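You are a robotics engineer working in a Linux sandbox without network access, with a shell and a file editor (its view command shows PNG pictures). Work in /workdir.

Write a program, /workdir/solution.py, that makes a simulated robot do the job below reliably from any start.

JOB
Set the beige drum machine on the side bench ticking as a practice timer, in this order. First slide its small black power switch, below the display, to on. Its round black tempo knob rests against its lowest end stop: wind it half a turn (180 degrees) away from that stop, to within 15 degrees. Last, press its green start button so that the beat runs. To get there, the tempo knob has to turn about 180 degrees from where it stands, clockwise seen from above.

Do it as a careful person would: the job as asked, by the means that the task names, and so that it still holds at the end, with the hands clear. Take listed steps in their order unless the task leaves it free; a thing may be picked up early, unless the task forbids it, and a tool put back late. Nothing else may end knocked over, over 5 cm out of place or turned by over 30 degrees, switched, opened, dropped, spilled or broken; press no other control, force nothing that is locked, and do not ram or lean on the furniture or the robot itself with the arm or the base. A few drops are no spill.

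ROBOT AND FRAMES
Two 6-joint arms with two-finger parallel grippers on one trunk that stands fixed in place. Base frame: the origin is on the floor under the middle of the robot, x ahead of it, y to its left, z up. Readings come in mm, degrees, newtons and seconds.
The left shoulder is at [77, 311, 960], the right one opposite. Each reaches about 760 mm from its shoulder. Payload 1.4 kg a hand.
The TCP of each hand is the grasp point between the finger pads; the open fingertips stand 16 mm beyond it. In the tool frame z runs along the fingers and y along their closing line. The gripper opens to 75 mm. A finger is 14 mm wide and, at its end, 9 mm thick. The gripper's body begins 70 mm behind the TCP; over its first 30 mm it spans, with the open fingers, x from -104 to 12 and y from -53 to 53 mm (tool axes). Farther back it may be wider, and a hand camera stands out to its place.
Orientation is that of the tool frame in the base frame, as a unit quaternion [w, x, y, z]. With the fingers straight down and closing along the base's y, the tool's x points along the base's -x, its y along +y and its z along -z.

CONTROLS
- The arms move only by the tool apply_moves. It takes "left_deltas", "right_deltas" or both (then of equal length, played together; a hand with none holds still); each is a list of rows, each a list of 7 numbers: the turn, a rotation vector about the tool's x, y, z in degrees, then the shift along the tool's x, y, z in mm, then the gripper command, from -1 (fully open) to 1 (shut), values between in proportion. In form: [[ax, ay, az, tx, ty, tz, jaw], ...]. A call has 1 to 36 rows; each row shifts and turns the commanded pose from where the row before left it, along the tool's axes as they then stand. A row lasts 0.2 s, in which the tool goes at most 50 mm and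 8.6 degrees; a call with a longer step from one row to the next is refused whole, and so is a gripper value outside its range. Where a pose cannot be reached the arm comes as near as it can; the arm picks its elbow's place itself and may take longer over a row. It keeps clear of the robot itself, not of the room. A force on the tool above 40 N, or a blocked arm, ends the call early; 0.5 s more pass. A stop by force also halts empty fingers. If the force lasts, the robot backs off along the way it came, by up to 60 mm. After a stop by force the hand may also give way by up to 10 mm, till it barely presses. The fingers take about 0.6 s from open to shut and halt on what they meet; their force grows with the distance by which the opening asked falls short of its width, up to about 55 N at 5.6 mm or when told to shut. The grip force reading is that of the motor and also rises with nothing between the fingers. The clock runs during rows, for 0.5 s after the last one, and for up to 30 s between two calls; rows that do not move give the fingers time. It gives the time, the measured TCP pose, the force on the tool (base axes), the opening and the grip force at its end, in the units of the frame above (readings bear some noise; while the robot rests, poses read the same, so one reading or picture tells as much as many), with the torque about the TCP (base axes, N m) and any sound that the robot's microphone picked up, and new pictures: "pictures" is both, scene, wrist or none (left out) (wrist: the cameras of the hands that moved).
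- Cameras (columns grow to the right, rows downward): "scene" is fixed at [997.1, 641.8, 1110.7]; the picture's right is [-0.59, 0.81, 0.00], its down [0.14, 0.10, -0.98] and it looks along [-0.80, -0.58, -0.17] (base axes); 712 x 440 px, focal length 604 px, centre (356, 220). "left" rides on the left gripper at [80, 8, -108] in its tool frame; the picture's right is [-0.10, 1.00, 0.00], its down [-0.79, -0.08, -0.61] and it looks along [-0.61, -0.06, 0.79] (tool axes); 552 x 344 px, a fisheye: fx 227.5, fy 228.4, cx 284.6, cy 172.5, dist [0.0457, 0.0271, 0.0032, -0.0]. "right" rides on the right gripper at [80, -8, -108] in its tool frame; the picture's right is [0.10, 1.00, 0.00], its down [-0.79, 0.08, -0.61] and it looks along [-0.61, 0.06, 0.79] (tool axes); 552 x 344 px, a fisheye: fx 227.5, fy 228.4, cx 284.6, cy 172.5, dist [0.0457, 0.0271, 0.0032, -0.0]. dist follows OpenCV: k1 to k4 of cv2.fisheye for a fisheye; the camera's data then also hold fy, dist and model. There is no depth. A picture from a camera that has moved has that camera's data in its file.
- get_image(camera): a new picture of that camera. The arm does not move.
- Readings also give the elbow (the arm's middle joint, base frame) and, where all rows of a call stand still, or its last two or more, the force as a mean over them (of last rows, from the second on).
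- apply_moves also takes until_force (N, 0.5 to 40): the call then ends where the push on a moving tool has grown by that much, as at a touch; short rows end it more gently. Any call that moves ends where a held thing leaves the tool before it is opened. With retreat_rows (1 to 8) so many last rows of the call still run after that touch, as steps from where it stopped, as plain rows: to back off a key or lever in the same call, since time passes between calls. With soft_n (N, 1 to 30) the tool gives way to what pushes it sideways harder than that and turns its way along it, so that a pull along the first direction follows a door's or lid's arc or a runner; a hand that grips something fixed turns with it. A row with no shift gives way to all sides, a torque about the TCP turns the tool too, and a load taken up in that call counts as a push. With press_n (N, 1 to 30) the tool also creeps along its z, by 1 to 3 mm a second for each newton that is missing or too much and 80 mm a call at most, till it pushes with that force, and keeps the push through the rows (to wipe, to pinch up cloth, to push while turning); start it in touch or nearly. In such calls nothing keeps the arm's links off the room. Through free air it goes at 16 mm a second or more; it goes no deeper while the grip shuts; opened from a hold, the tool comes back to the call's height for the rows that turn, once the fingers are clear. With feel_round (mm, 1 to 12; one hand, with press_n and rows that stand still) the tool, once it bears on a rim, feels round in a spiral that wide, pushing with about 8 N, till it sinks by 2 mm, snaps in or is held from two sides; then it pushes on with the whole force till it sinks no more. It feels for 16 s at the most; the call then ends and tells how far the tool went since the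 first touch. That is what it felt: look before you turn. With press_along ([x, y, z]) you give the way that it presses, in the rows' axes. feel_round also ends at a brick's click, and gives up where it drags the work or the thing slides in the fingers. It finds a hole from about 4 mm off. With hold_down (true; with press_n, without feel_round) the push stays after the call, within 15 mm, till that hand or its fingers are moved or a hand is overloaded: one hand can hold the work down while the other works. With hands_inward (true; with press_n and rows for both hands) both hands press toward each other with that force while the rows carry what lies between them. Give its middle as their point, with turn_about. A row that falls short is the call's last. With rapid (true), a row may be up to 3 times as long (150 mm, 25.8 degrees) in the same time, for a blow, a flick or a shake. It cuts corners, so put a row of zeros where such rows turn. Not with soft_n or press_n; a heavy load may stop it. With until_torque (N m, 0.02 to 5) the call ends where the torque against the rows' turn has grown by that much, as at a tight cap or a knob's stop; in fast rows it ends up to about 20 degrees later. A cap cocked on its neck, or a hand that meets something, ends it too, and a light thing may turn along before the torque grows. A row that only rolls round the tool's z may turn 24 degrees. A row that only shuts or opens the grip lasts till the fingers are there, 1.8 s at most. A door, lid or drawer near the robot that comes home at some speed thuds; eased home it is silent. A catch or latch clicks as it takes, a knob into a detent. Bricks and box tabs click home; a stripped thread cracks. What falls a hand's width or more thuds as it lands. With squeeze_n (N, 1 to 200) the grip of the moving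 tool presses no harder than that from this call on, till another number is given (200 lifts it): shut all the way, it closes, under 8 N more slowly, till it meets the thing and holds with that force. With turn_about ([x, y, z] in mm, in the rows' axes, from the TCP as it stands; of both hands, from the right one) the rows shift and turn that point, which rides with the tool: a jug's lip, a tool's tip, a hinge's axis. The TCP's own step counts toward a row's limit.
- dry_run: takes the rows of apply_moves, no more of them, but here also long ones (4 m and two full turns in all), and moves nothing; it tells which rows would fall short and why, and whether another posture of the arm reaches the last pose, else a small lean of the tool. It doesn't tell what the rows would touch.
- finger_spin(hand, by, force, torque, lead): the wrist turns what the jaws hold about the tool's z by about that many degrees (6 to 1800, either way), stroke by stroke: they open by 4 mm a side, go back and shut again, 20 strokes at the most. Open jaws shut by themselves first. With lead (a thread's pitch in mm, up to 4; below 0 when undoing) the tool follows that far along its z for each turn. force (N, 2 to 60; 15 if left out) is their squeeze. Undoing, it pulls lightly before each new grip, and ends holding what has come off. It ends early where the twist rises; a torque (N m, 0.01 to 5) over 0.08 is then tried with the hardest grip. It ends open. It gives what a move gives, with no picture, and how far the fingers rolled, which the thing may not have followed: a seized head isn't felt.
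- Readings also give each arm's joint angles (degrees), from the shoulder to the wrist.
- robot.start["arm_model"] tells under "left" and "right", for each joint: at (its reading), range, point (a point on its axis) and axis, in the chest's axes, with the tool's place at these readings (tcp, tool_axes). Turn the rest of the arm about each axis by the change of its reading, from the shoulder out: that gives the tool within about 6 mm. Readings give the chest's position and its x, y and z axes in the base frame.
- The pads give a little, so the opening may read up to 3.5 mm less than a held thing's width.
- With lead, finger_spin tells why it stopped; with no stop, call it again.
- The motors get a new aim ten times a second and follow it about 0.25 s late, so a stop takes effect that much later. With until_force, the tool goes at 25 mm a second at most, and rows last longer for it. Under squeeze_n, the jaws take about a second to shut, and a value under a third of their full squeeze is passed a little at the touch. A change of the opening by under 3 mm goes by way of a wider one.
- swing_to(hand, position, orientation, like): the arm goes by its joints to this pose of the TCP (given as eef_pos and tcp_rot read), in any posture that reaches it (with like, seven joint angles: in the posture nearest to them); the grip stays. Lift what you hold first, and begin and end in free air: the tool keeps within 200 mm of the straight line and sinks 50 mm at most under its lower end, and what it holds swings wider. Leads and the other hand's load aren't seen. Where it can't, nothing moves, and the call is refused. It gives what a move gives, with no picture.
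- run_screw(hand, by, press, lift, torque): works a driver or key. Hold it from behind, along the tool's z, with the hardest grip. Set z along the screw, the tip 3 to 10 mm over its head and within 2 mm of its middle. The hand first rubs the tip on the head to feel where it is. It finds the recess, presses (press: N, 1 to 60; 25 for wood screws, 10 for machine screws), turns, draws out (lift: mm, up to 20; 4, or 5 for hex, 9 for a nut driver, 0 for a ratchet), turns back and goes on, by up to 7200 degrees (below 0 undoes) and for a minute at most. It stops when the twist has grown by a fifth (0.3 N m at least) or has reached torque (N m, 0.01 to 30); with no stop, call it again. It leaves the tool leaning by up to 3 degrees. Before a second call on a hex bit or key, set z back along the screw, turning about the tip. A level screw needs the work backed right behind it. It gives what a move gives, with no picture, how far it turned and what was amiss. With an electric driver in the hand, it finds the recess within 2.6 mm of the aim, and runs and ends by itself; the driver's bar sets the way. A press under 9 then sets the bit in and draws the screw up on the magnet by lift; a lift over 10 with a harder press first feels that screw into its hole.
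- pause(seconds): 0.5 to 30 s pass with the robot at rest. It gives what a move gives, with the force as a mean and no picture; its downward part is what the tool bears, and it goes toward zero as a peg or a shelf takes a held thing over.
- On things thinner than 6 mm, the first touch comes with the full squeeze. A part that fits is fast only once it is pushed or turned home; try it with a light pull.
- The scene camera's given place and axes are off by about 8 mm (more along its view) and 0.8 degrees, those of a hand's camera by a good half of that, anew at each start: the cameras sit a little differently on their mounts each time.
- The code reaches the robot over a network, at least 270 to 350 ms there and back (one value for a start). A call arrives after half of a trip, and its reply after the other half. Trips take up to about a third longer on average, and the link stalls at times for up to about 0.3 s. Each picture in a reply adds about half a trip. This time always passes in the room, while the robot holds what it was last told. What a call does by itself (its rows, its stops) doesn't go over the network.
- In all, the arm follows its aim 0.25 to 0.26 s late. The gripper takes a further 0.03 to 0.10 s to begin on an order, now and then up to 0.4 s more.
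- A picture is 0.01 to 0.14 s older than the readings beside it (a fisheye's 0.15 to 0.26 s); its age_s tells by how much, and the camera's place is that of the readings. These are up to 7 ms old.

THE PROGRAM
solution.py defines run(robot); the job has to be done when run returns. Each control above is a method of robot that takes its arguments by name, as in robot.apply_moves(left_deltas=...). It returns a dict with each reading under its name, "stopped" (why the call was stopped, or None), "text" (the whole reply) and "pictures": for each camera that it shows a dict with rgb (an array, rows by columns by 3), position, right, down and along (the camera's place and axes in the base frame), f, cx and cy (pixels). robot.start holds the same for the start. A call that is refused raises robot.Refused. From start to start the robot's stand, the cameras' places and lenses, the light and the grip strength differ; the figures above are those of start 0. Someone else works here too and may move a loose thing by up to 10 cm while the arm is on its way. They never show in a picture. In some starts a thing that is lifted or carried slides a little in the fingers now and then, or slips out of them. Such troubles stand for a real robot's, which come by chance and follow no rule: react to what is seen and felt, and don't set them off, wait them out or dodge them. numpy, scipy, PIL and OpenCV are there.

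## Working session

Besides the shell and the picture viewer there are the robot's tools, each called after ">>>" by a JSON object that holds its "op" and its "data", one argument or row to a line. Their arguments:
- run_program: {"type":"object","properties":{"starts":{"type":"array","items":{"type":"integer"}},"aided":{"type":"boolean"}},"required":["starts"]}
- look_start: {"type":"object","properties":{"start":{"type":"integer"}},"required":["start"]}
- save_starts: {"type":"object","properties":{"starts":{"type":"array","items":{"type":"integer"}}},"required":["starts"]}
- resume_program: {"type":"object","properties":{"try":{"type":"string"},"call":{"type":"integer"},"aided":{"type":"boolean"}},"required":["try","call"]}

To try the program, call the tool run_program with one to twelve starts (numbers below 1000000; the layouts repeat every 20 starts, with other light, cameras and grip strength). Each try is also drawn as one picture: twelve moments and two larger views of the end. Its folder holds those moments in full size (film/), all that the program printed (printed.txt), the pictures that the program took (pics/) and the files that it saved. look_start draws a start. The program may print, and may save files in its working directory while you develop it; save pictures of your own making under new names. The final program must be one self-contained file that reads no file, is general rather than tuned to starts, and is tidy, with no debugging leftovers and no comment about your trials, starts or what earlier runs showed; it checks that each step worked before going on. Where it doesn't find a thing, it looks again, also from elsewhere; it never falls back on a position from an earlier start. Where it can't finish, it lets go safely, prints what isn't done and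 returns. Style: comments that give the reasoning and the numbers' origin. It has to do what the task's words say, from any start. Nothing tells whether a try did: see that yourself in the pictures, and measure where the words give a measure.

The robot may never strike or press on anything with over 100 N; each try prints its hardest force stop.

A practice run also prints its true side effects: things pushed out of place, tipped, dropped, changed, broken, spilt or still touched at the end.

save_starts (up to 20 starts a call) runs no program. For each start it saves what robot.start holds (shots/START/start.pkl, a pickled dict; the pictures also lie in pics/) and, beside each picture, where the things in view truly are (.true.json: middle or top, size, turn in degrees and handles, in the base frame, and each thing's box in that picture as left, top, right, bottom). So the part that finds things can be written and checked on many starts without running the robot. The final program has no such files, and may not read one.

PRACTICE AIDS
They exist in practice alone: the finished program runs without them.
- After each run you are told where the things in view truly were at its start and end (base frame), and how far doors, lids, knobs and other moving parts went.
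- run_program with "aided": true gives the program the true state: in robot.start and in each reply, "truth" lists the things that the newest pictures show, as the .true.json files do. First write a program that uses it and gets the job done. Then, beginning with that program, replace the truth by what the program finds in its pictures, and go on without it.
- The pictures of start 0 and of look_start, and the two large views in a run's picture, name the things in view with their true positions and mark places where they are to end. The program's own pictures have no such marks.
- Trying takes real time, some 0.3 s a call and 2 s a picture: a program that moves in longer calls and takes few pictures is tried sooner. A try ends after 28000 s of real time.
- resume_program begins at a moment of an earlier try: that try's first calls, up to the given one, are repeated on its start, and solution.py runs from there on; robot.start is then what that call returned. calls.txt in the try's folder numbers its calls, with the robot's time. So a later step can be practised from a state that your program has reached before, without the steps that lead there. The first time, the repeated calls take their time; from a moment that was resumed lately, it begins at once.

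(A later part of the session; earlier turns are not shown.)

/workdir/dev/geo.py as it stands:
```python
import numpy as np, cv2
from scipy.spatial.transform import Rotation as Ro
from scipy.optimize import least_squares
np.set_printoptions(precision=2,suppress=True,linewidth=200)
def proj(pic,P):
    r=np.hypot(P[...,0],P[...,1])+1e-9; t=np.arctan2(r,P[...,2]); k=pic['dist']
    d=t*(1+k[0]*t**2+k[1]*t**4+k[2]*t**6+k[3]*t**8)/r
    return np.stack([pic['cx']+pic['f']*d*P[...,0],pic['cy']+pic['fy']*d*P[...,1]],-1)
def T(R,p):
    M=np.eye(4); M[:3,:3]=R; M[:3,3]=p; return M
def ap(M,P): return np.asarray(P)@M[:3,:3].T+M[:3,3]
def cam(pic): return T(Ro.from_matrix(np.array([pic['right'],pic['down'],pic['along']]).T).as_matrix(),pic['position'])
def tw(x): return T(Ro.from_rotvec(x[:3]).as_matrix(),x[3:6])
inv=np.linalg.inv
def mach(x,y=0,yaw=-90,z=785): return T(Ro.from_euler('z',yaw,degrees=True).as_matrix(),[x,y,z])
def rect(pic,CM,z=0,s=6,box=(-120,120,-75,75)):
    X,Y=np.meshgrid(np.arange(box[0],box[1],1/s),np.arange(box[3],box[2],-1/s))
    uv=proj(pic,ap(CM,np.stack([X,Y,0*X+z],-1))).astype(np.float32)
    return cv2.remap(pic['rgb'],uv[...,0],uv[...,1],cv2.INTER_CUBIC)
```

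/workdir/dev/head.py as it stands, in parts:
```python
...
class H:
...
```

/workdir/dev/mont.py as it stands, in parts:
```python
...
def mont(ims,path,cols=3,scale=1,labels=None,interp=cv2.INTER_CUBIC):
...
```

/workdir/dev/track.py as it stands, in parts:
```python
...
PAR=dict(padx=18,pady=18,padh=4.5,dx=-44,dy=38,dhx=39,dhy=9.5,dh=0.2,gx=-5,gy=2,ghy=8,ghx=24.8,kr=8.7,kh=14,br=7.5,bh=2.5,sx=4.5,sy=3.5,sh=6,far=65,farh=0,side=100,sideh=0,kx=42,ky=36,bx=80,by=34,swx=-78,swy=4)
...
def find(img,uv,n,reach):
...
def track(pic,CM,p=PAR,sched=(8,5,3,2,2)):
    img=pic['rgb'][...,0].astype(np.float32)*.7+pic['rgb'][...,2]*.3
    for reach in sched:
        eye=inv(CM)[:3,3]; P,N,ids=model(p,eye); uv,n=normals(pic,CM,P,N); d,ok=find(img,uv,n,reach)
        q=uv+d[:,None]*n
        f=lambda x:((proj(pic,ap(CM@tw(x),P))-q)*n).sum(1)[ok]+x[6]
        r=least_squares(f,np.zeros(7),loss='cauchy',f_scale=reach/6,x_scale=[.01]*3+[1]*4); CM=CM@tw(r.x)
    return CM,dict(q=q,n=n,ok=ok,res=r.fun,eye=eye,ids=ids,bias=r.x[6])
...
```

```bash
cd /workdir; sed -i "s/^PAR=.*/PAR=dict(padx=18.8,pady=17.9,padh=3,dx=-44.8,dy=35.8,dhx=38.9,dhy=9.5,dh=0.2,kr=8.5,kh=12.3,br=7.85,bh=2.3,sx=4.35,sy=3.3,sh=5,far=64.3,farh=-.6,side=99,sideh=-.9,kx=42,ky=35.6,bx=80,by=33.9,swx=-78,swy=4)/" dev/track.py
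cat > dev/a3.py <<'E'
import sys; sys.path.insert(0,'dev')
from track import *; from mont import *; from kin import Arm
import pickle
L=pickle.load(open('runs/003_start1/log.pkl','rb'))
V=pickle.load(open('dev/views1.pkl','rb'))
D={'left':[],'right':[]}
for i,pic,CM in V:
    CM,info=track(pic,CM,PAR,(3,2,2)); r=L[i]; h=r['cmd'][0]
    q=r[h+'_tcp_rot']; Tr=T(Ro.from_quat([*q[1:],q[0]]).as_matrix(),r[h+'_eef_pos']); TC=inv(Tr)@cam(pic)
    Tt=mach(410)@inv(CM)@inv(TC)
    A=Arm(L[0],h); qq=np.array(r[h+'_joint angles'])[A.idx]; qc,_=A.ik(r['cmd'][1],r['cmd'][2],qq)
    print(i,h,'pos',Tt[:3,3]-Tr[:3,3],'rot',np.degrees(Ro.from_matrix(Tt[:3,:3]@Tr[:3,:3].T).as_rotvec()),'TC',TC[:3,3],'q',qq,'q-qc',qq-qc)
    D[h].append((qq,qc,mach(410)@inv(CM),TC))
for h in D:
    A=Arm(L[0],h); TC=D[h][0][3]
    for mode in (0,1):
        def f(x):
            o=[]
            for q,qc,C,_ in D[h]:
                E=T(*A.fk(q+x[:6]+mode*x[12:18]*np.clip(qc-q,-.3,.3)/.3))@TC@tw(np.r_[np.radians(x[6:9]),x[9:12]])
                o+=[*(E[:3,3]-C[:3,3]),*(150*Ro.from_matrix(E[:3,:3]@C[:3,:3].T).as_rotvec())]
            return np.r_[o,x[6:9]*2,x[9:12]*.2,x[12:]*.1]
        r=least_squares(f,np.zeros(18)); print(h,r.x,r.fun[:-12].reshape(-1,6).std(0))
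g=lambda i:L[i]['pictures'][L[i]['cmd'][0]]['rgb']
mont([(255*(g(i)[140:230,205:355]/255)**.6).astype(np.uint8) for i in (15,17,19,28,32,34)],'pics/z.png',2,6)
E
python3 dev/a3.py
```

```text
2 right pos [-8.77 -5.04 -0.87] rot [-0.73  1.19 -1.57] TC [  80.75   -7.53 -107.77] q [31.8 19.4 91.3 56.  97.6 31. ] q-qc [-0.25 -0.7  -0.05  0.25 -0.29 -0.16]
3 right pos [-7.56 -7.42 -2.62] rot [-1.12  1.05 -1.45] TC [  80.18   -7.64 -107.9 ] q [ 40.8  35.1  80.4  49.  102.6  38.8] q-qc [-0.13 -1.14  1.38 -0.37 -0.34 -0.37]
4 right pos [-6.79 -8.07 -2.72] rot [-1.13  0.93 -1.44] TC [  80.44   -7.32 -107.93] q [ 41.   38.7  85.4  39.7 102.6  38.9] q-qc [ 0.07 -0.82  0.02 -0.02 -0.34 -0.27]
5 right pos [-6.34 -7.46  0.15] rot [-1.56  0.81 -1.57] TC [  80.2    -7.44 -107.84] q [40.9 41.5 82.2 48.3 96.6 40.3] q-qc [-0.03 -0.39  0.2  -0.22  0.07 -0.19]
6 right pos [-8.67 -5.27 -2.28] rot [-0.86  1.18 -1.26] TC [  80.24   -7.72 -107.79] q [ 35.   41.4  83.3  38.8 100.9  33.6] q-qc [ 0.14 -0.13  0.05  0.2  -0.37  0.4 ]
7 right pos [-7.55 -4.32  2.1 ] rot [-1.22  1.14 -1.46] TC [  80.32   -7.76 -107.79] q [31.9 53.4 60.7 60.9 92.8 31.8] q-qc [ 0.05 -1.26  1.46 -0.95  0.17  0.05]
8 right pos [-8.14 -4.07  2.51] rot [-1.18  1.05 -1.47] TC [  80.85   -7.6  -107.24] q [30.8 59.3 49.7 65.8 92.8 30.9] q-qc [ 0.14 -1.05  1.22 -1.06  0.26  0.34]
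9 right pos [-7.35 -3.07  4.25] rot [-1.13  0.92 -1.56] TC [  80.3    -7.78 -107.36] q [27.2 61.5 46.2 71.8 90.4 27.3] q-qc [ 0.12 -0.87  0.92 -0.55  0.4   0.22]
10 right pos [ -5.87 -16.58  -2.24] rot [-1.13  2.38 -1.56] TC [  80.09   -7.45 -107.8 ] q [ 32.7  41.7  84.2  36.8  81.5 -25.3] q-qc [-0.19  0.71 -0.09  0.04  0.47  0.39]
11 right pos [ -1.25 -18.45   0.92] rot [-1.37  2.46 -1.66] TC [  79.61   -7.17 -107.41] q [ 34.9  48.5  69.4  55.8  81.4 -54.2] q-qc [-0.32 -0.95  0.95 -0.5  -0.44  0.16]
12 right pos [ -9.06 -10.28  -2.71] rot [-0.84  1.96 -1.23] TC [  79.9    -7.23 -107.75] q [33.9 40.9 85.9 33.9 90.9  3.4] q-qc [ 0.01  0.7   0.02 -0.06 -0.42 -0.26]
13 right pos [-4.79 -2.27 -1.63] rot [-1.25  0.75 -1.44] TC [  80.38   -7.72 -107.78] q [ 35.2  44.3  77.1  49.5 107.8  63.4] q-qc [-0.3  -0.69  0.5  -0.33 -0.33 -0.73]
14 right pos [0.65 2.54 0.92] rot [-1.93  0.34 -1.3 ] TC [  80.23   -8.29 -107.83] q [ 32.1  48.4  69.3  63.8 100.2 101.8] q-qc [ 0.08 -0.7   0.3  -0.2   0.42 -0.4 ]
15 right pos [-6.2  -8.47 -3.44] rot [-1.38  0.8  -1.51] TC [  80.49   -7.19 -107.75] q [ 43.3  36.3  92.8  37.  103.8  42.5] q-qc [-0.3   0.77 -0.54  0.63  0.16  0.67]
16 right pos [-6.26 -8.47 -3.35] rot [-1.34  0.83 -1.47] TC [  80.75   -7.2  -107.88] q [ 43.5  36.3  92.8  37.  103.8  42.1] q-qc [-0.1   0.77 -0.54  0.63  0.16  0.27]
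17 right pos [-6.22 -8.49 -3.42] rot [-1.28  0.89 -1.5 ] TC [  80.44   -7.35 -108.1 ] q [ 43.6  36.   93.2  36.5 103.7  42.1] q-qc [-0.    0.47 -0.14  0.13  0.06  0.27]
18 right pos [-6.3  -8.48 -3.36] rot [-1.31  0.84 -1.48] TC [  80.44   -7.15 -107.79] q [ 43.6  36.   93.2  36.5 103.7  42.1] q-qc [-0.    0.47 -0.14  0.13  0.06  0.27]
19 right pos [-6.29 -8.49 -3.4 ] rot [-1.29  0.85 -1.44] TC [  80.46   -7.25 -107.79] q [ 43.6  36.   93.2  36.5 103.7  41.9] q-qc [-0.    0.47 -0.14  0.13  0.06  0.07]
22 left pos [-3.8   6.62 -1.24] rot [ 2.56 -0.53 -5.9 ] TC [  79.6     6.74 -108.37] q [ 18.7   3.8 111.2  51.   94.4  18. ] q-qc [-0.33 -0.71  0.64  0.28 -0.44 -0.43]
23 left pos [-2.47  7.53 -2.17] rot [ 3.45 -0.77 -5.69] TC [  79.5     6.54 -108.02] q [ 40.9  35.5  79.6  49.2 102.7  39.2] q-qc [-0.   -0.7   0.5  -0.13 -0.24  0.04]
24 left pos [-3.07  6.14 -2.06] rot [ 3.42 -0.62 -5.84] TC [  78.92    6.31 -108.53] q [ 33.3  32.8  99.   32.1 101.1  32.1] q-qc [ 0.06  0.84 -0.42  0.4   0.3   0.47]
25 left pos [-2.24  5.59 -1.07] rot [ 1.9  -0.72 -6.38] TC [  79.51    6.82 -108.63] q [30.3 42.5 80.5 52.3 92.8 30.5] q-qc [ 0.25 -0.46  0.01  0.08  0.3   0.53]
26 left pos [-1.73  5.13 -0.44] rot [ 1.33 -0.77 -6.48] TC [  79.39    6.68 -108.25] q [27.7 53.9 60.5 65.  90.4 27.8] q-qc [ 0.31 -0.49  0.04 -0.16  0.4   0.4 ]
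27 left pos [ 6.11  6.66 -0.6 ] rot [ 2.   -1.63 -5.97] TC [  78.44    7.72 -107.99] q [ 32.8  40.1  86.3  45.6  85.9 -26.1] q-qc [-0.17  1.17 -0.87  0.63  0.43  0.57]
28 left pos [ 8.83  2.71 -1.68] rot [ 1.14 -1.8  -5.94] TC [  78.48    8.02 -108.04] q [ 33.5  39.4  87.3  48.   82.1 -55.5] q-qc [-0.21  0.66 -0.06 -0.31  0.41  0.37]
29 left pos [-7.64 -0.47 -1.35] rot [ 1.55  0.53 -6.42] TC [  80.74    6.8  -108.41] q [30.1 39.2 87.6 53.2 99.6 89.7] q-qc [ 0.01  0.67 -0.05 -0.64 -0.4  -0.4 ]
30 left pos [-2.25  6.29 -1.39] rot [ 2.36 -0.6  -6.11] TC [  79.55    6.49 -108.4 ] q [29.9 38.5 88.9 44.6 95.2 29.7] q-qc [ 0.01  0.67 -0.14  0.16  0.24  0.18]
31 left pos [-2.39  6.3  -1.33] rot [ 2.39 -0.62 -6.2 ] TC [  79.16    6.76 -108.36] q [29.9 38.5 89.  44.2 95.  29.7] q-qc [ 0.01  0.67 -0.04 -0.24  0.04  0.18]
32 left pos [-2.09  6.54 -1.33] rot [ 2.39 -0.61 -6.14] TC [  79.39    6.73 -108.29] q [29.9 38.5 89.  44.3 95.1 29.5] q-qc [ 0.01  0.67 -0.04 -0.14  0.14 -0.02]
33 left pos [-2.18  6.44 -1.2 ] rot [ 2.4  -0.6  -6.15] TC [  79.3     6.73 -108.27] q [29.9 38.5 89.  44.3 95.1 29.5] q-qc [ 0.01  0.67 -0.04 -0.14  0.14 -0.02]
34 left pos [-2.25  6.47 -1.12] rot [ 2.43 -0.58 -6.14] TC [  79.39    6.73 -108.29] q [29.9 38.5 89.  44.3 95.1 29.5] q-qc [ 0.01  0.67 -0.04 -0.14  0.14 -0.02]
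left [ 0.7   0.22 -0.57  0.21  1.29 -5.88  0.2   0.27  0.14  2.33 -4.41 -1.61  0.    0.    0.    0.    0.    0.  ] [0.97 0.47 0.57 0.47 0.23 0.32]
left [ 0.7   0.29 -0.4   0.06  1.23 -5.87  0.09  0.26  0.13  2.34 -3.35 -2.09 -0.05 -0.06 -0.16 -0.13 -0.12  0.01] [0.83 0.43 0.6  0.43 0.31 0.3 ]
right [-0.66  1.04 -1.33  2.32  0.88  0.82 -0.14  0.43  0.31  1.19 -4.26 -6.98  0.    0.    0.    0.    0.    0.  ] [0.53 2.11 1.18 0.47 0.53 0.29]
right [-0.57  1.19 -1.5   2.59  0.84  0.88 -0.29  0.45  0.33  0.8  -4.3  -6.42 -0.23  0.05  0.49  0.24 -0.1  -0.03] [0.87 1.63 0.79 0.33 0.41 0.3 ]
```

View /workdir/pics/z.png

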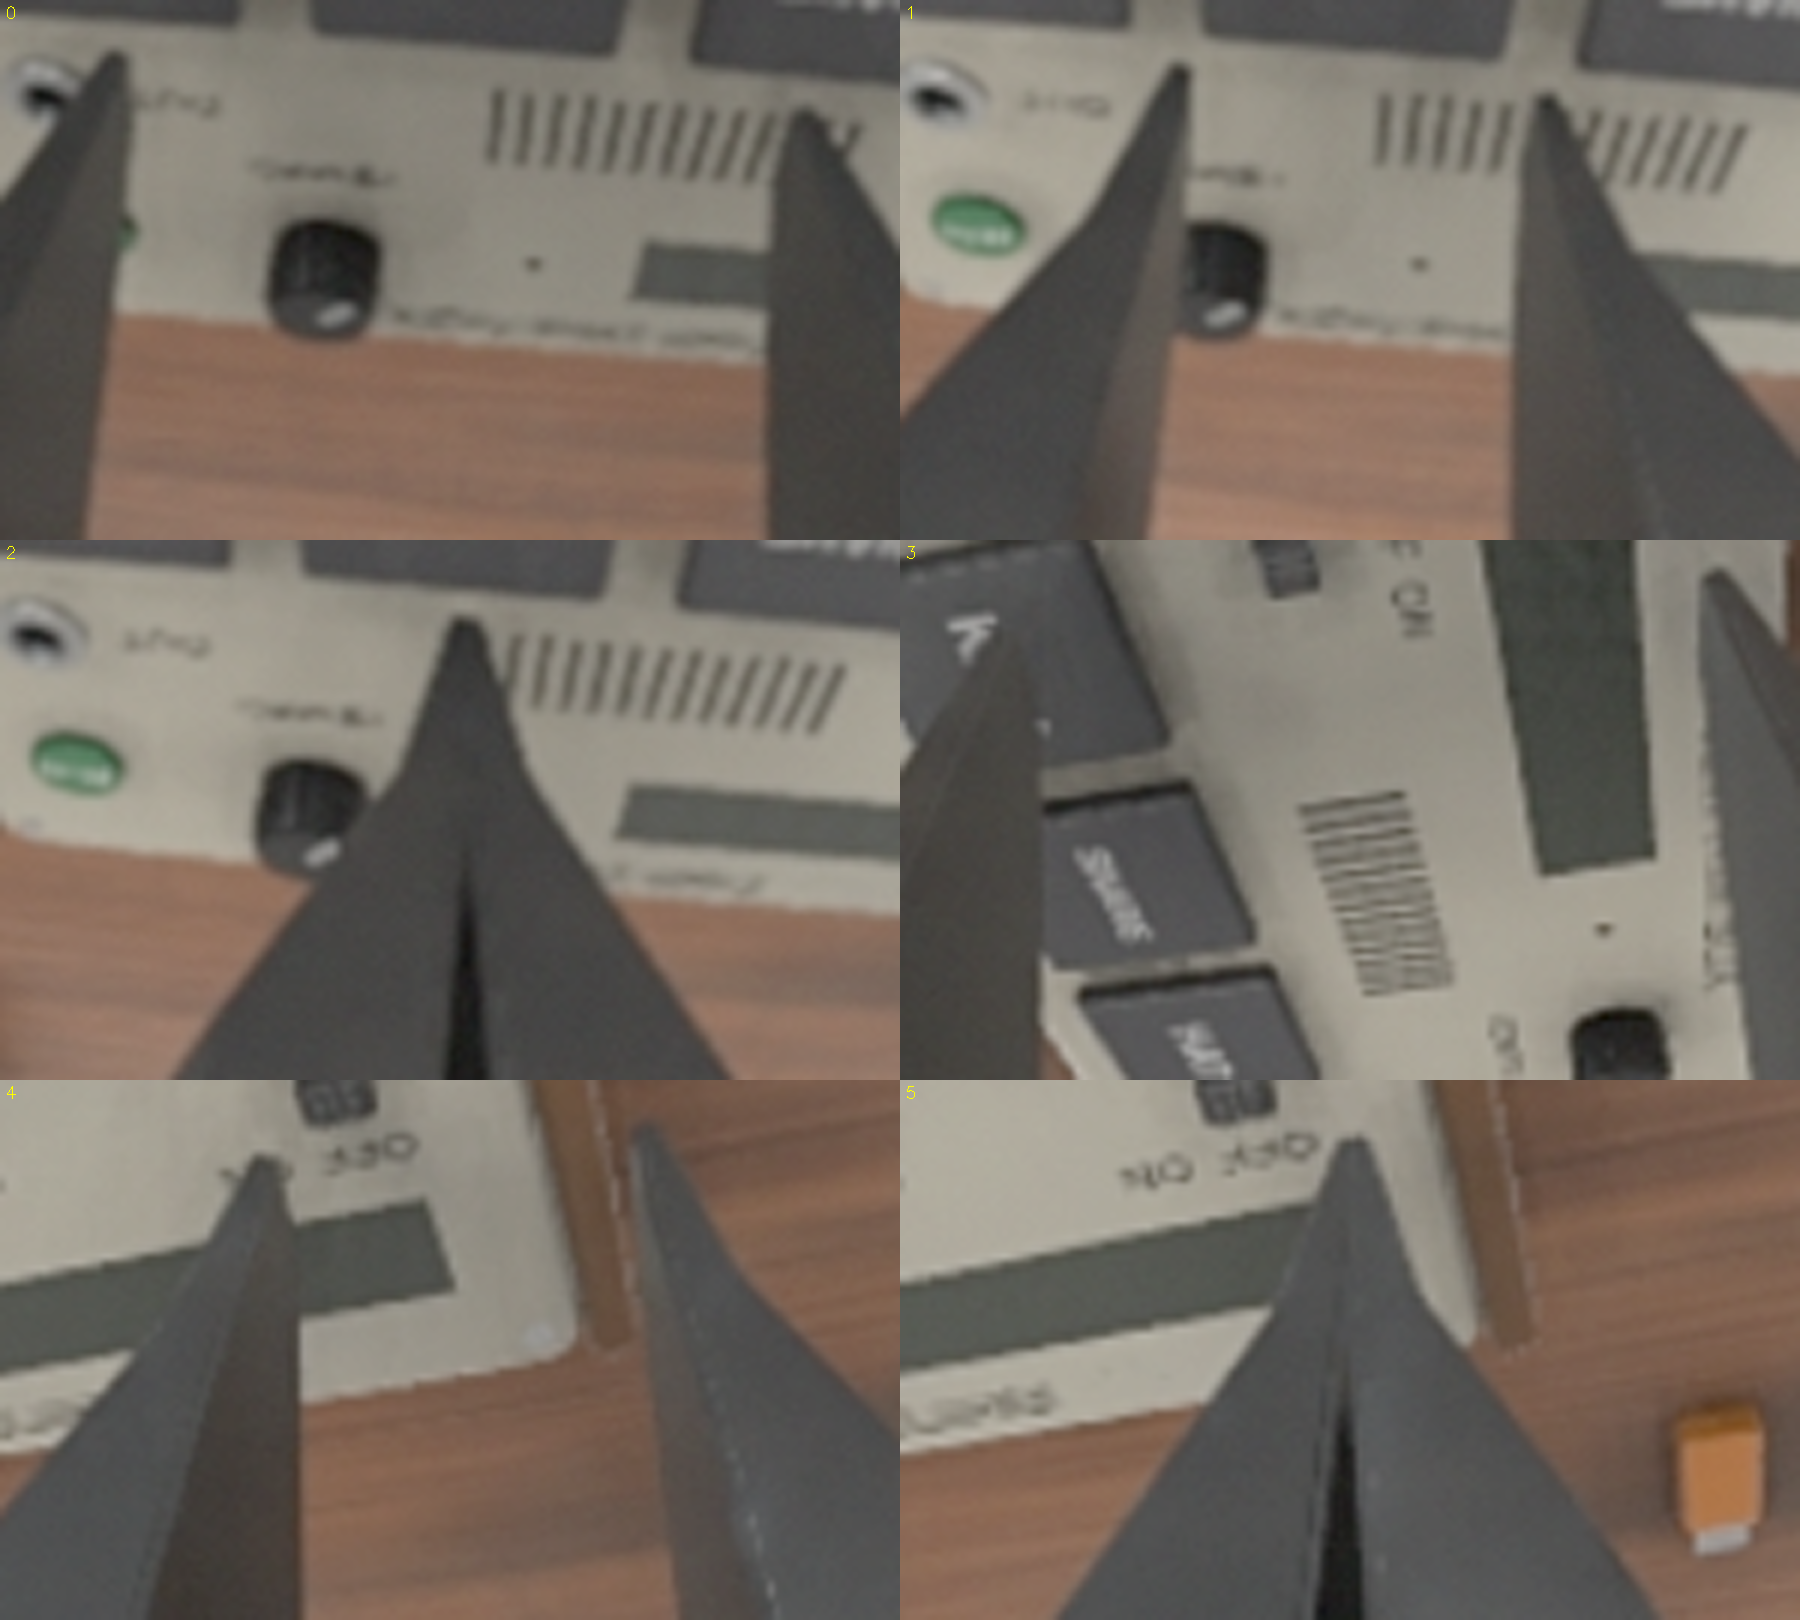

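```bash
cd /workdir; cat > dev/a4.py <<'E'
import sys; sys.path.insert(0,'dev')
from track import *; from mont import *
import pickle
L=pickle.load(open('runs/003_start1/log.pkl','rb'))
def tc(r,h):
    q=r[h+'_tcp_rot']; Tr=T(Ro.from_quat([*q[1:],q[0]]).as_matrix(),r[h+'_eef_pos']); return inv(Tr)@cam(r['pictures'][h])
# apex pixels picked in the zoom
def z(x,y,c,r): return ((x-900*c+.5)/6-.5+205,(y-540*r+.5)/6-.5+140)
obs={'right':[(15,-37.5,z(117,52,0,0)),(15,37.5,z(803,110,0,0)),(17,-19,z(1180,63,1,0)),(17,19,z(1546,95,1,0)),(19,0,z(466,617,0,1))],
 'left':[(28,37.5,z(1716,570,1,1)),(32,-19,z(264,1154,0,2)),(32,19,z(645,1124,0,2)),(34,0,z(1354,1137,1,2))]}
for h in obs:
    pic=L[obs[h][0][0]]['pictures'][h]; CT=inv(tc(L[0],h))
    f=lambda x:np.concatenate([proj(pic,ap(CT,x[:3]+[0,y+np.sign(y)*x[3],0]))-uv for _,y,uv in obs[h]])
    r=least_squares(f,[0,0,16,.5]); print(h,r.x,r.fun)
ims=[]
for i in range(20):
    s=pickle.load(open(f'shots/{i}/start.pkl','rb'))
    for h in ['right','left']:
        pic=s['pictures'][h]; im=cv2.resize((255*(pic['rgb'][120:220,195:375]/255)**.6).astype(np.uint8),None,fx=2,fy=2)
        for u in proj(pic,ap(inv(tc(s,h)),[[0,37.5,16],[0,-37.5,16],[0,37.5,0],[0,-37.5,0]])): cv2.circle(im,(int((u[0]-195+.5)*2),int((u[1]-120+.5)*2)),2,(255,255,0),-1)
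        ims.append(im)
mont(ims,'pics/z.png',5)
E
python3 dev/a4.py
```

```text
right [-2.21 -1.3  20.39  1.59] [ 0.07  0.09  0.11 -0.33  0.04  0.19  0.07 -0.2  -0.26  0.24]
left [ 2.41 -3.71 15.58  1.61] [ 0.01  0.1   0.09  0.01  0.07 -0.23 -0.16  0.12]
```

View /workdir/pics/z.png

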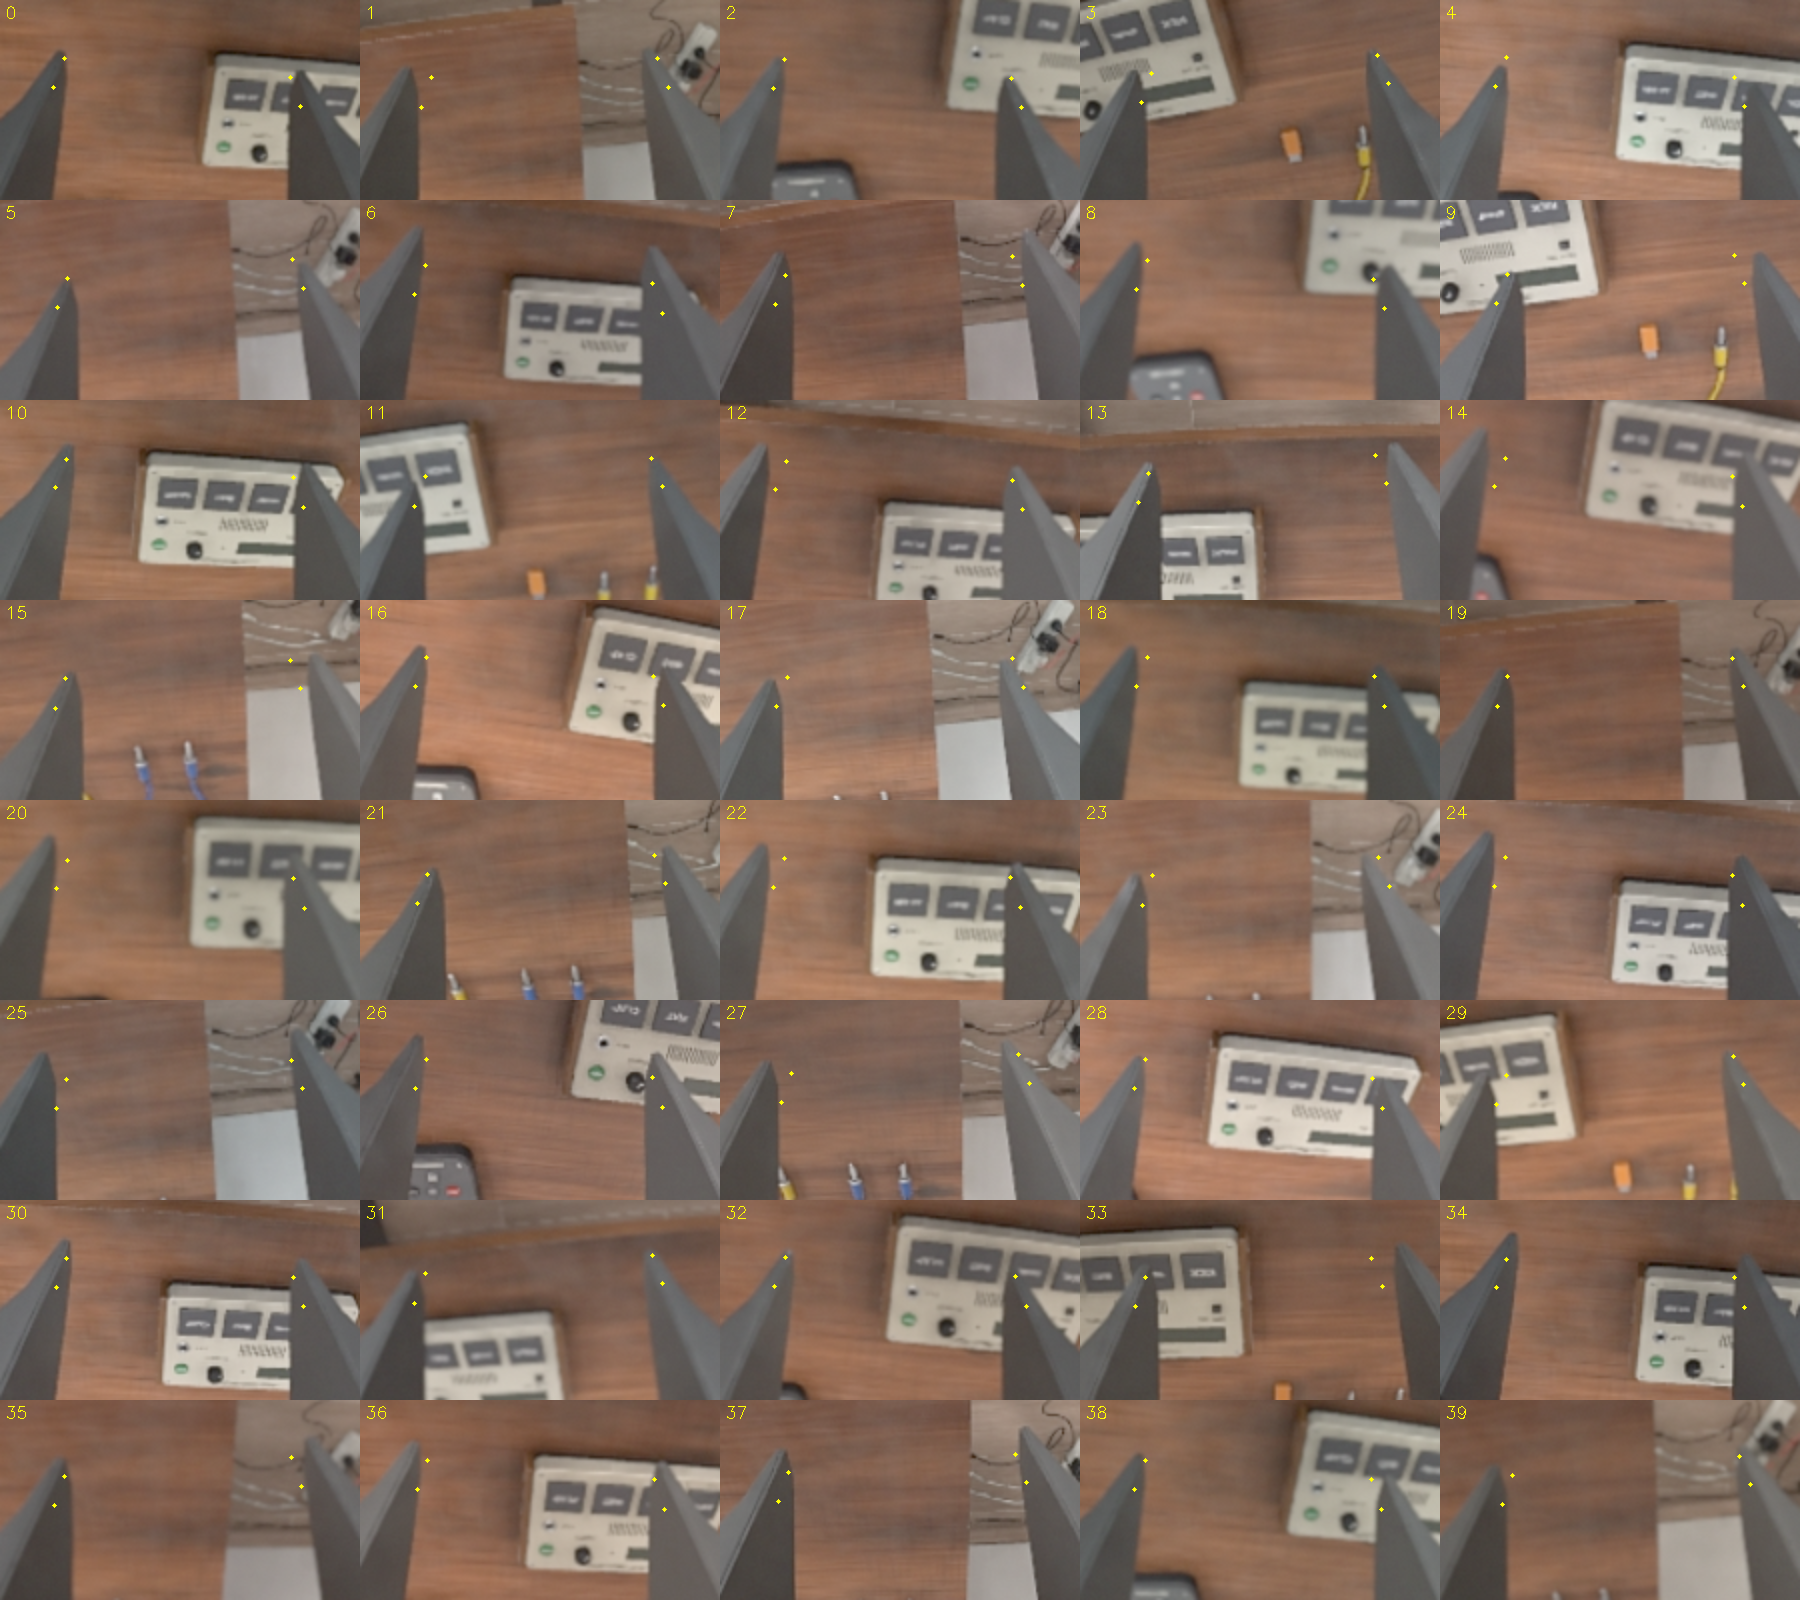

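```bash
cd /workdir; cat > dev/a5.py <<'E'
import sys; sys.path.insert(0,'dev')
from track import *; from mont import *
import pickle
L=pickle.load(open('runs/003_start1/log.pkl','rb'))
def tc(r,h):
    q=r[h+'_tcp_rot']; Tr=T(Ro.from_quat([*q[1:],q[0]]).as_matrix(),r[h+'_eef_pos']); return inv(Tr)@cam(r['pictures'][h])
ims=[]
for h,idx in [('right',[15,16,17,18,19]),('left',[30,31,32,33,34])]:
    CT=inv(tc(L[0],h))
    for i in idx:
        pic=L[i]['pictures'][h]; Y,Z=np.meshgrid(np.arange(-75,75,.2),np.arange(25,-60,-.2))
        off={'right':[-2.21,-1.3,4.39],'left':[2.41,-3.71,-.42]}[h]
        uv=proj(pic,ap(CT,np.stack([0*Y,Y,Z],-1)+off)).astype(np.float32)
        im=cv2.remap((255*(pic['rgb']/255)**.6).astype(np.uint8),uv[...,0],uv[...,1],cv2.INTER_CUBIC)
        for y in range(-70,75,10): im[::3,(y+75)*5]=(255,255,0)
        for z in range(20,-60,-10): im[(25-z)*5,::3]=(255,255,0)
        ims.append(im)
mont([ims[k] for k in (0,5,1,6,2,7,3,8,4,9)],'pics/z.png',2)
E
python3 dev/a5.py
```

```text
(no output)
```

View /workdir/pics/z.png

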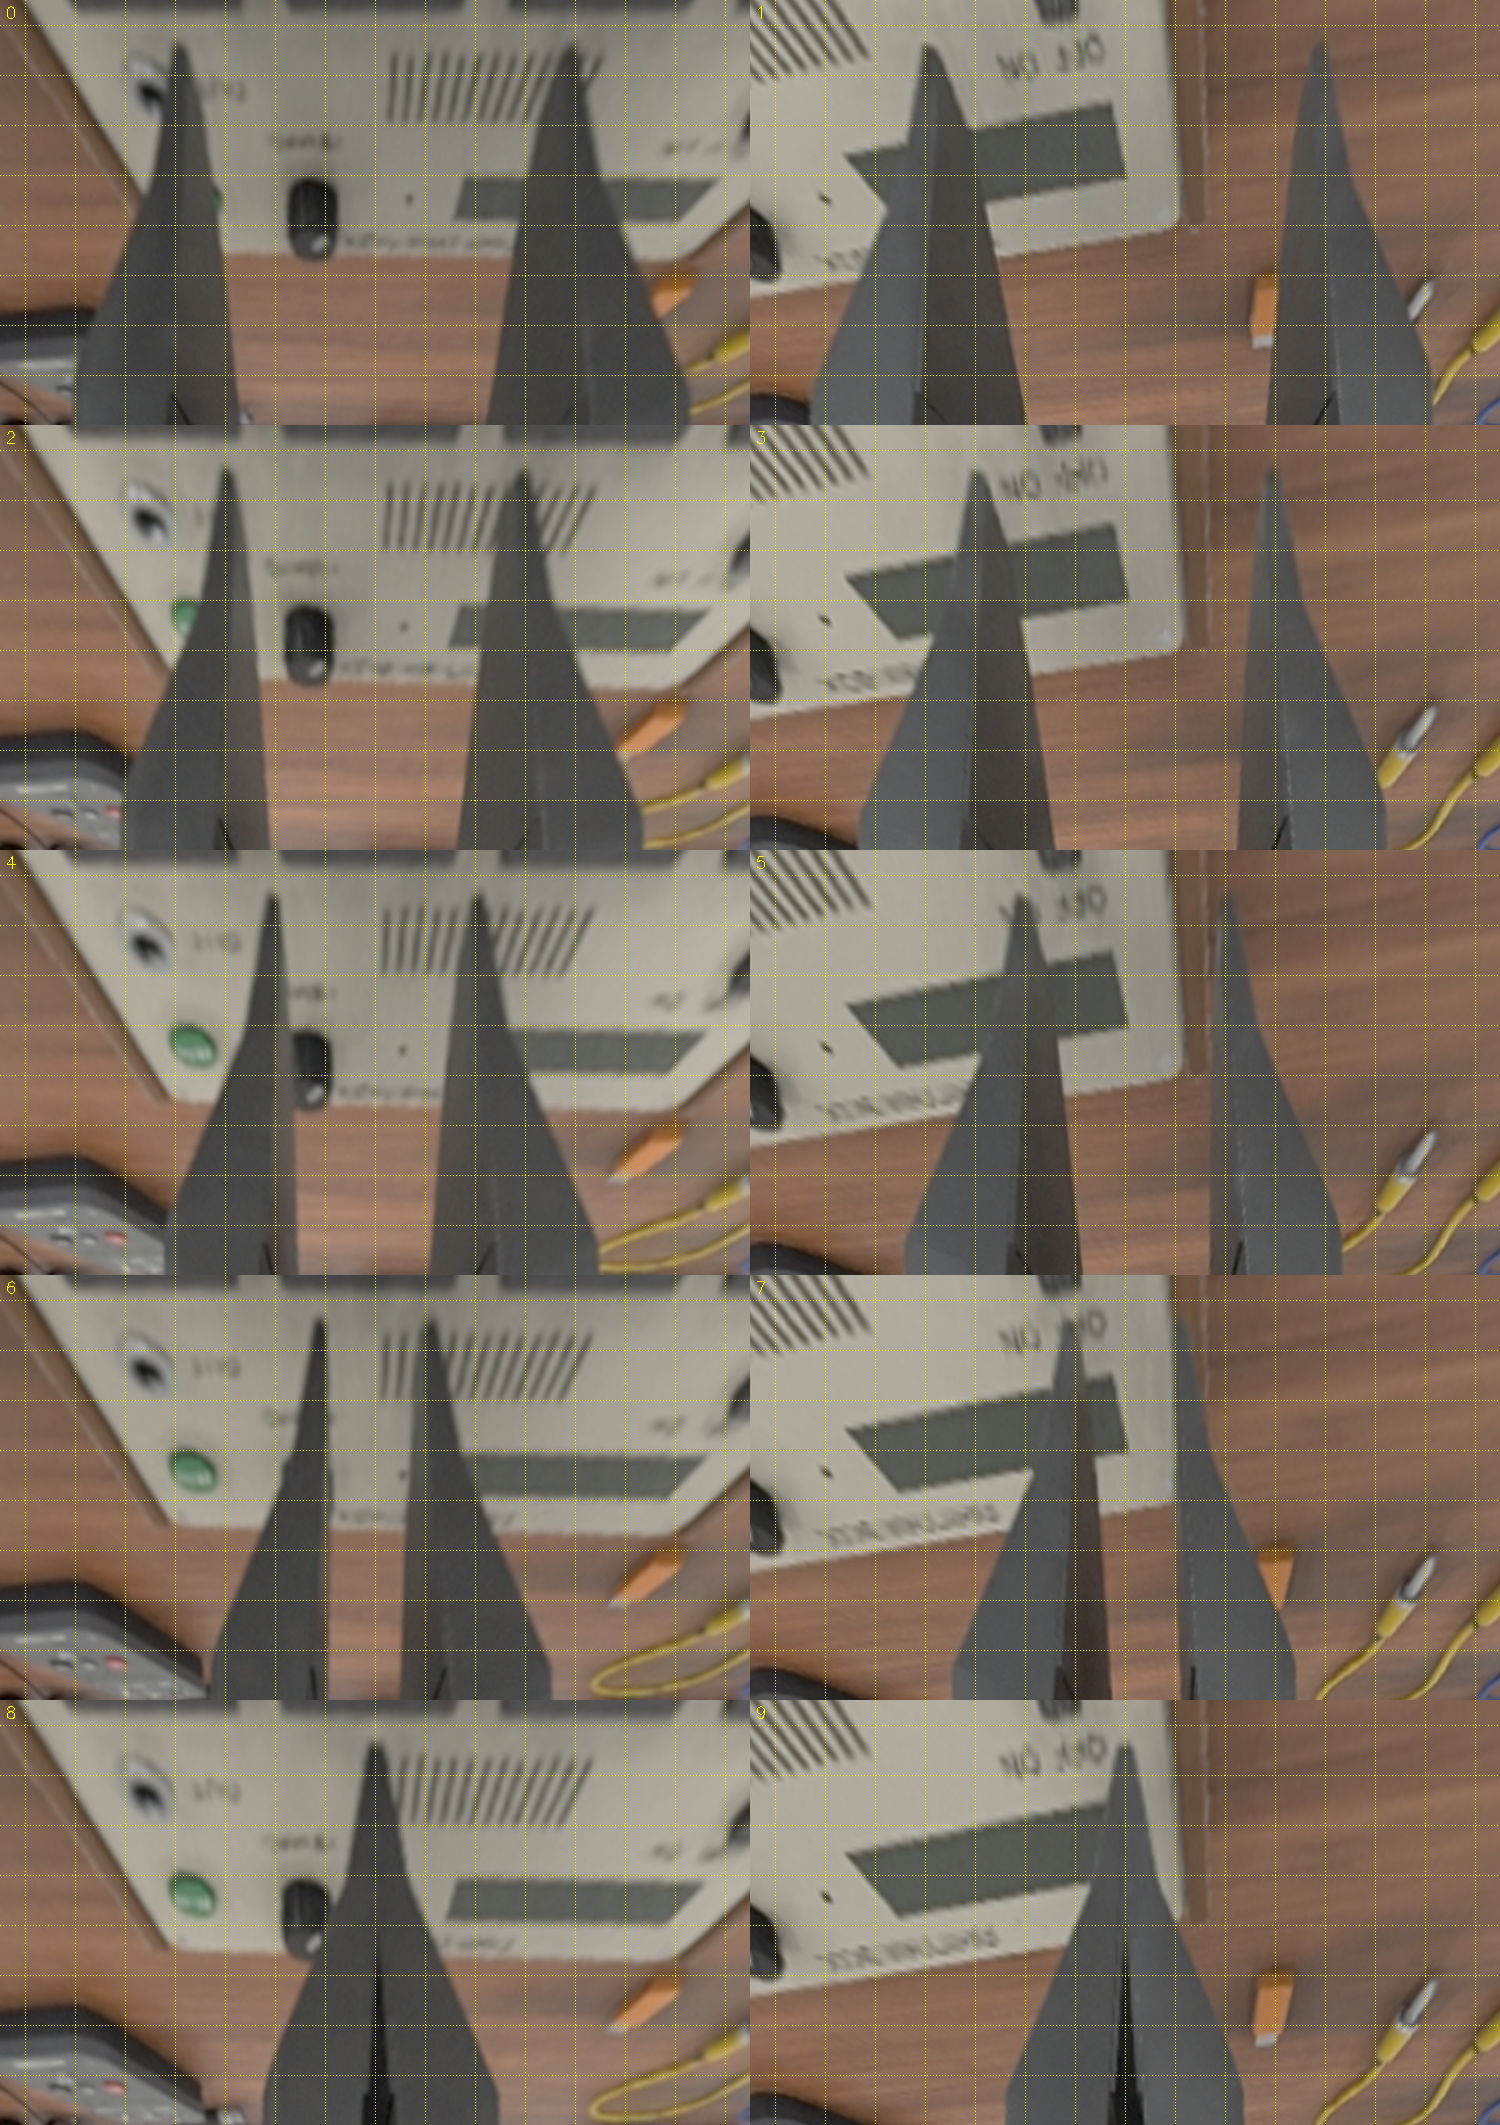

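```bash
cd /workdir; cat > dev/fing.py <<'E'
from track import *
FP=np.array([[0,2.2,16],[0,6.5,-11],[0,23,-53],[-3,0,16],[-18,0,20.],[-50,0,-30]],float)
FP[4]=[-16,0,15]; FP[5]=[-62,0,-30]
def fmodel(FP,w,ue=1.3):
    P,Tn,Nn=[],[],[]
    for g in (-1,1):
        for a,b,k,out,lo,hi in [(0,1,10,1,.1,.9),(1,2,12,1,.08,.9),(3,4,5,-1,.25,.9),(4,5,14,-1,.08,.9)]:
            s=np.linspace(lo,hi,k)[:,None]; X=FP[a]+s*(FP[b]-FP[a]); t=(FP[b]-FP[a])/np.linalg.norm(FP[b]-FP[a])
            P.append((X+[0,w/2,0])*[1,g,1]); Tn.append(np.tile(t*[1,g,1],(k,1))); Nn.append(np.tile([0,g*out,0],(k,1)))
        P.append([[0,g*(w/2+ue),16]]*2); Tn.append([[0,1,0]]*2); Nn.append([[0,0,1]]*2)
    return np.vstack(P).astype(float),np.vstack(Tn),np.vstack(Nn)
def fnorm(pic,CT,P,Tn,Nn):
    uv=proj(pic,ap(CT,P)); t=proj(pic,ap(CT,P+.5*Tn))-uv; o=proj(pic,ap(CT,P+.5*Nn))-uv
    n=np.c_[t[:,1],-t[:,0]]; n/=np.linalg.norm(n,axis=1)[:,None]; n*=np.sign((n*o).sum(1))[:,None]
    return uv,n
def tc(r,h):
    q=r[h+'_tcp_rot']; Tr=T(Ro.from_quat([*q[1:],q[0]]).as_matrix(),r[h+'_eef_pos']); return inv(Tr)@cam(r['pictures'][h])
def fcoarse(pic,CT,FP,w):
    img=cv2.GaussianBlur(np.log(pic['rgb'][...,0].astype(np.float32)+8),(0,0),1.0)
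    P,Tn,Nn=fmodel(FP,w); uv,n=fnorm(pic,CT,P,Tn,Nn)
    g=np.arange(-12,12.1,1.5); G=np.stack(np.meshgrid(g,g,g),-1).reshape(-1,3)
    U=proj(pic,ap(CT,P[None]+G[:,None]))
    s=lambda U:map_coordinates(img,[U[...,1],U[...,0]],order=1)
    sc=np.clip(s(U+2*n)-s(U-2*n),-.1,.5).mean(1)
    return CT@tw(np.r_[0,0,0,G[sc.argmax()]])
def ftrack(pic,CT,CT0,FP,w,sched=(4,3,2)):
    img=pic['rgb'][...,0].astype(np.float32)
    P,Tn,Nn=fmodel(FP,w)
    for reach in sched:
        uv,n=fnorm(pic,CT,P,Tn,Nn); d,ok=find(img,uv,n,reach); q=uv+d[:,None]*n
        def f(x):
            C=CT@tw(x); return np.r_[((proj(pic,ap(C,P))-q)*n).sum(1)[ok],Ro.from_matrix(C[:3,:3]@CT0[:3,:3].T).as_rotvec()*60]
        r=least_squares(f,np.zeros(6),loss='cauchy',f_scale=reach/5,x_scale=[.01]*3+[1]*3); CT=CT@tw(r.x)
    return CT,dict(q=q,n=n,ok=ok,res=r.fun[:-3])
E
cat > dev/fba.py <<'E'
import sys; sys.path.insert(0,'dev')
from fing import *; from mont import *
import pickle
L=pickle.load(open('runs/003_start1/log.pkl','rb'))
cams=[]
for h,idx in [('right',[15,16,17,18,19,8,9,13,14]),('left',[30,31,32,33,34,22,23,26])]:
    ws=[75,56.25,37.5,18.75,0]+[75]*4
    cams.append(dict(CT0=inv(tc(L[0],h)),pics=[(L[i]['pictures'][h],w) for i,w in zip(idx,ws)]))
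for i in range(20):
    if i==1: continue
    s=pickle.load(open(f'shots/{i}/start.pkl','rb'))
    for h in ['right','left']: cams.append(dict(CT0=inv(tc(s,h)),pics=[(s['pictures'][h],75)]))
fp=FP.copy(); ue=1.3
for rnd in range(4):
    for j,c in enumerate(cams):
        pic,w=c['pics'][-1]
        if rnd<2: c['CT']=ftrack(pic,fcoarse(pic,c['CT0'],fp,w),c['CT0'],fp,w)[0]
        c['obs']=[]
        for pic,w in c['pics']:
            P,Tn,Nn=fmodel(fp,w,ue); uv,n=fnorm(pic,c['CT'],P,Tn,Nn); d,ok=find(pic['rgb'][...,0].astype(np.float32),uv,n,4 if rnd<2 else 2)
            if w<30: ok&=(Nn[:,1]*P[:,1]>0)|((Nn[:,2]>0)&(w>0))
            c['obs'].append((pic,w,uv+d[:,None]*n,n,ok))
    def res(c,s,y):
        C=c['CT']@tw(y); o=[((proj(pic,ap(C,fmodel(s[:18].reshape(6,3),w,ue)[0]))-q)*n).sum(1)[ok] for pic,w,q,n,ok in c['obs']]
        return np.concatenate(o+[Ro.from_matrix(C[:3,:3]@c['CT0'][:3,:3].T).as_rotvec()*40])
    s=fp.ravel().copy(); s0=s.copy(); Y=np.zeros((len(cams),6))
    for it in range(4):
        n=18+6*len(cams); H=np.zeros((n,n)); g=np.zeros(n); allr=[]
        for j,c in enumerate(cams):
            x=np.r_[s,Y[j]]; r=res(c,s,Y[j]); J=np.array([(res(c,(x+e)[:18],(x+e)[18:])-r)/1e-5 for e in np.eye(24)*1e-5]).T
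            w=1/(1+(r/(.8 if rnd<2 else .3))**2); w[-3:]=1; ix=np.r_[:18,18+6*j:24+6*j]; H[np.ix_(ix,ix)]+=J.T@(J*w[:,None]); g[ix]+=J.T@(w*r); allr+=list(r)
        pr=np.full(18,.01); pr[[2,5,8,11,12,15]]=1e4
        H[:18,:18]+=np.diag(pr); g[:18]+=pr*(s-s0)
        dx=-np.linalg.solve(H+1e-4*np.eye(n),g); s+=dx[:18]; Y+=dx[18:].reshape(-1,6)
    fp=s.reshape(6,3)
    for j,c in enumerate(cams): c['CT']=c['CT']@tw(Y[j])
    O=np.array([(inv(c['CT0'])@c['CT'])[:3]@[0,0,16,1]-[0,0,16] for c in cams]); RR=np.array([np.degrees(Ro.from_matrix(c['CT'][:3,:3]@c['CT0'][:3,:3].T).as_rotvec()) for c in cams])
    print(np.median(np.abs(allr)),fp.tolist().__repr__()[:0],'\n',fp,'\nmean',O.mean(0),O.std(0),abs(O).max(0),O[:2],RR.mean(0),RR.std(0))
pickle.dump(fp,open('dev/fp.pkl','wb'))
ims=[]
for c in cams[:20]:
    pic,w=c['pics'][0]; im=cv2.resize((255*(pic['rgb'][120:280,145:425]/255)**.6).astype(np.uint8),None,fx=1.5,fy=1.5)
    for u in proj(pic,ap(c['CT'],fmodel(fp,w)[0])): cv2.circle(im,(int((u[0]-145+.5)*1.5),int((u[1]-120+.5)*1.5)),1,(255,255,0),-1)
    ims.append(im)
mont(ims,'pics/z.png',4)
E
time python3 dev/fba.py
```

```text
0.1427304198918019  
 [[  0.29   2.56  16.  ]
 [  0.64   7.03 -11.  ]
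 [  2.42  22.38 -53.  ]
 [ -2.89  -0.46  16.  ]
 [-16.    -0.08  12.12]
 [-62.     2.44 -39.37]] 
mean [ 5.37 -0.12 -1.48] [4.08 3.17 5.55] [14.03  7.27 18.31] [[-1.9  -1.35  4.01]
 [ 2.49 -3.79 -0.38]] [-0.01 -0.21  0.03] [0.53 0.56 0.39]
0.1242727424444464  
 [[  0.5    2.4   16.  ]
 [  0.29   7.3  -11.  ]
 [  1.65  23.18 -53.  ]
 [-12.71   0.33  16.  ]
 [-16.    -0.28  10.53]
 [-62.     2.67 -39.74]] 
mean [ 5.21 -0.16 -1.18] [4.07 3.28 5.85] [13.98  7.88 20.77] [[-1.91 -1.31  4.03]
 [ 2.5  -3.77 -0.49]] [-0.   -0.21 -0.02] [0.37 0.32 0.33]
0.10536139634124592  
 [[  0.9    2.38  16.  ]
 [  0.28   7.64 -11.  ]
 [  0.52  24.81 -53.  ]
 [-10.07   0.36  16.  ]
 [-16.    -0.57   6.52]
 [-62.     3.02 -39.2 ]] 
mean [ 4.59 -0.17 -0.24] [4.1  3.3  5.98] [13.42  8.26 23.01] [[-2.45 -1.33  4.75]
 [ 1.92 -3.75  0.39]] [ 0.03 -0.17 -0.04] [0.26 0.21 0.33]
0.10565745741284316  
 [[  1.15   2.27  16.  ]
 [  0.35   7.66 -11.  ]
 [  0.55  24.88 -53.  ]
 [ -9.05   0.21  16.  ]
 [-16.    -0.64   5.7 ]
 [-62.     3.1  -39.08]] 
mean [ 4.44 -0.17 -0.1 ] [4.11 3.3  5.99] [13.24  8.26 23.23] [[-2.58 -1.35  4.9 ]
 [ 1.78 -3.74  0.52]] [ 0.03 -0.16 -0.03] [0.26 0.2  0.34]
real	0m35.464s
user	0m34.348s
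sys	0m1.196s
```

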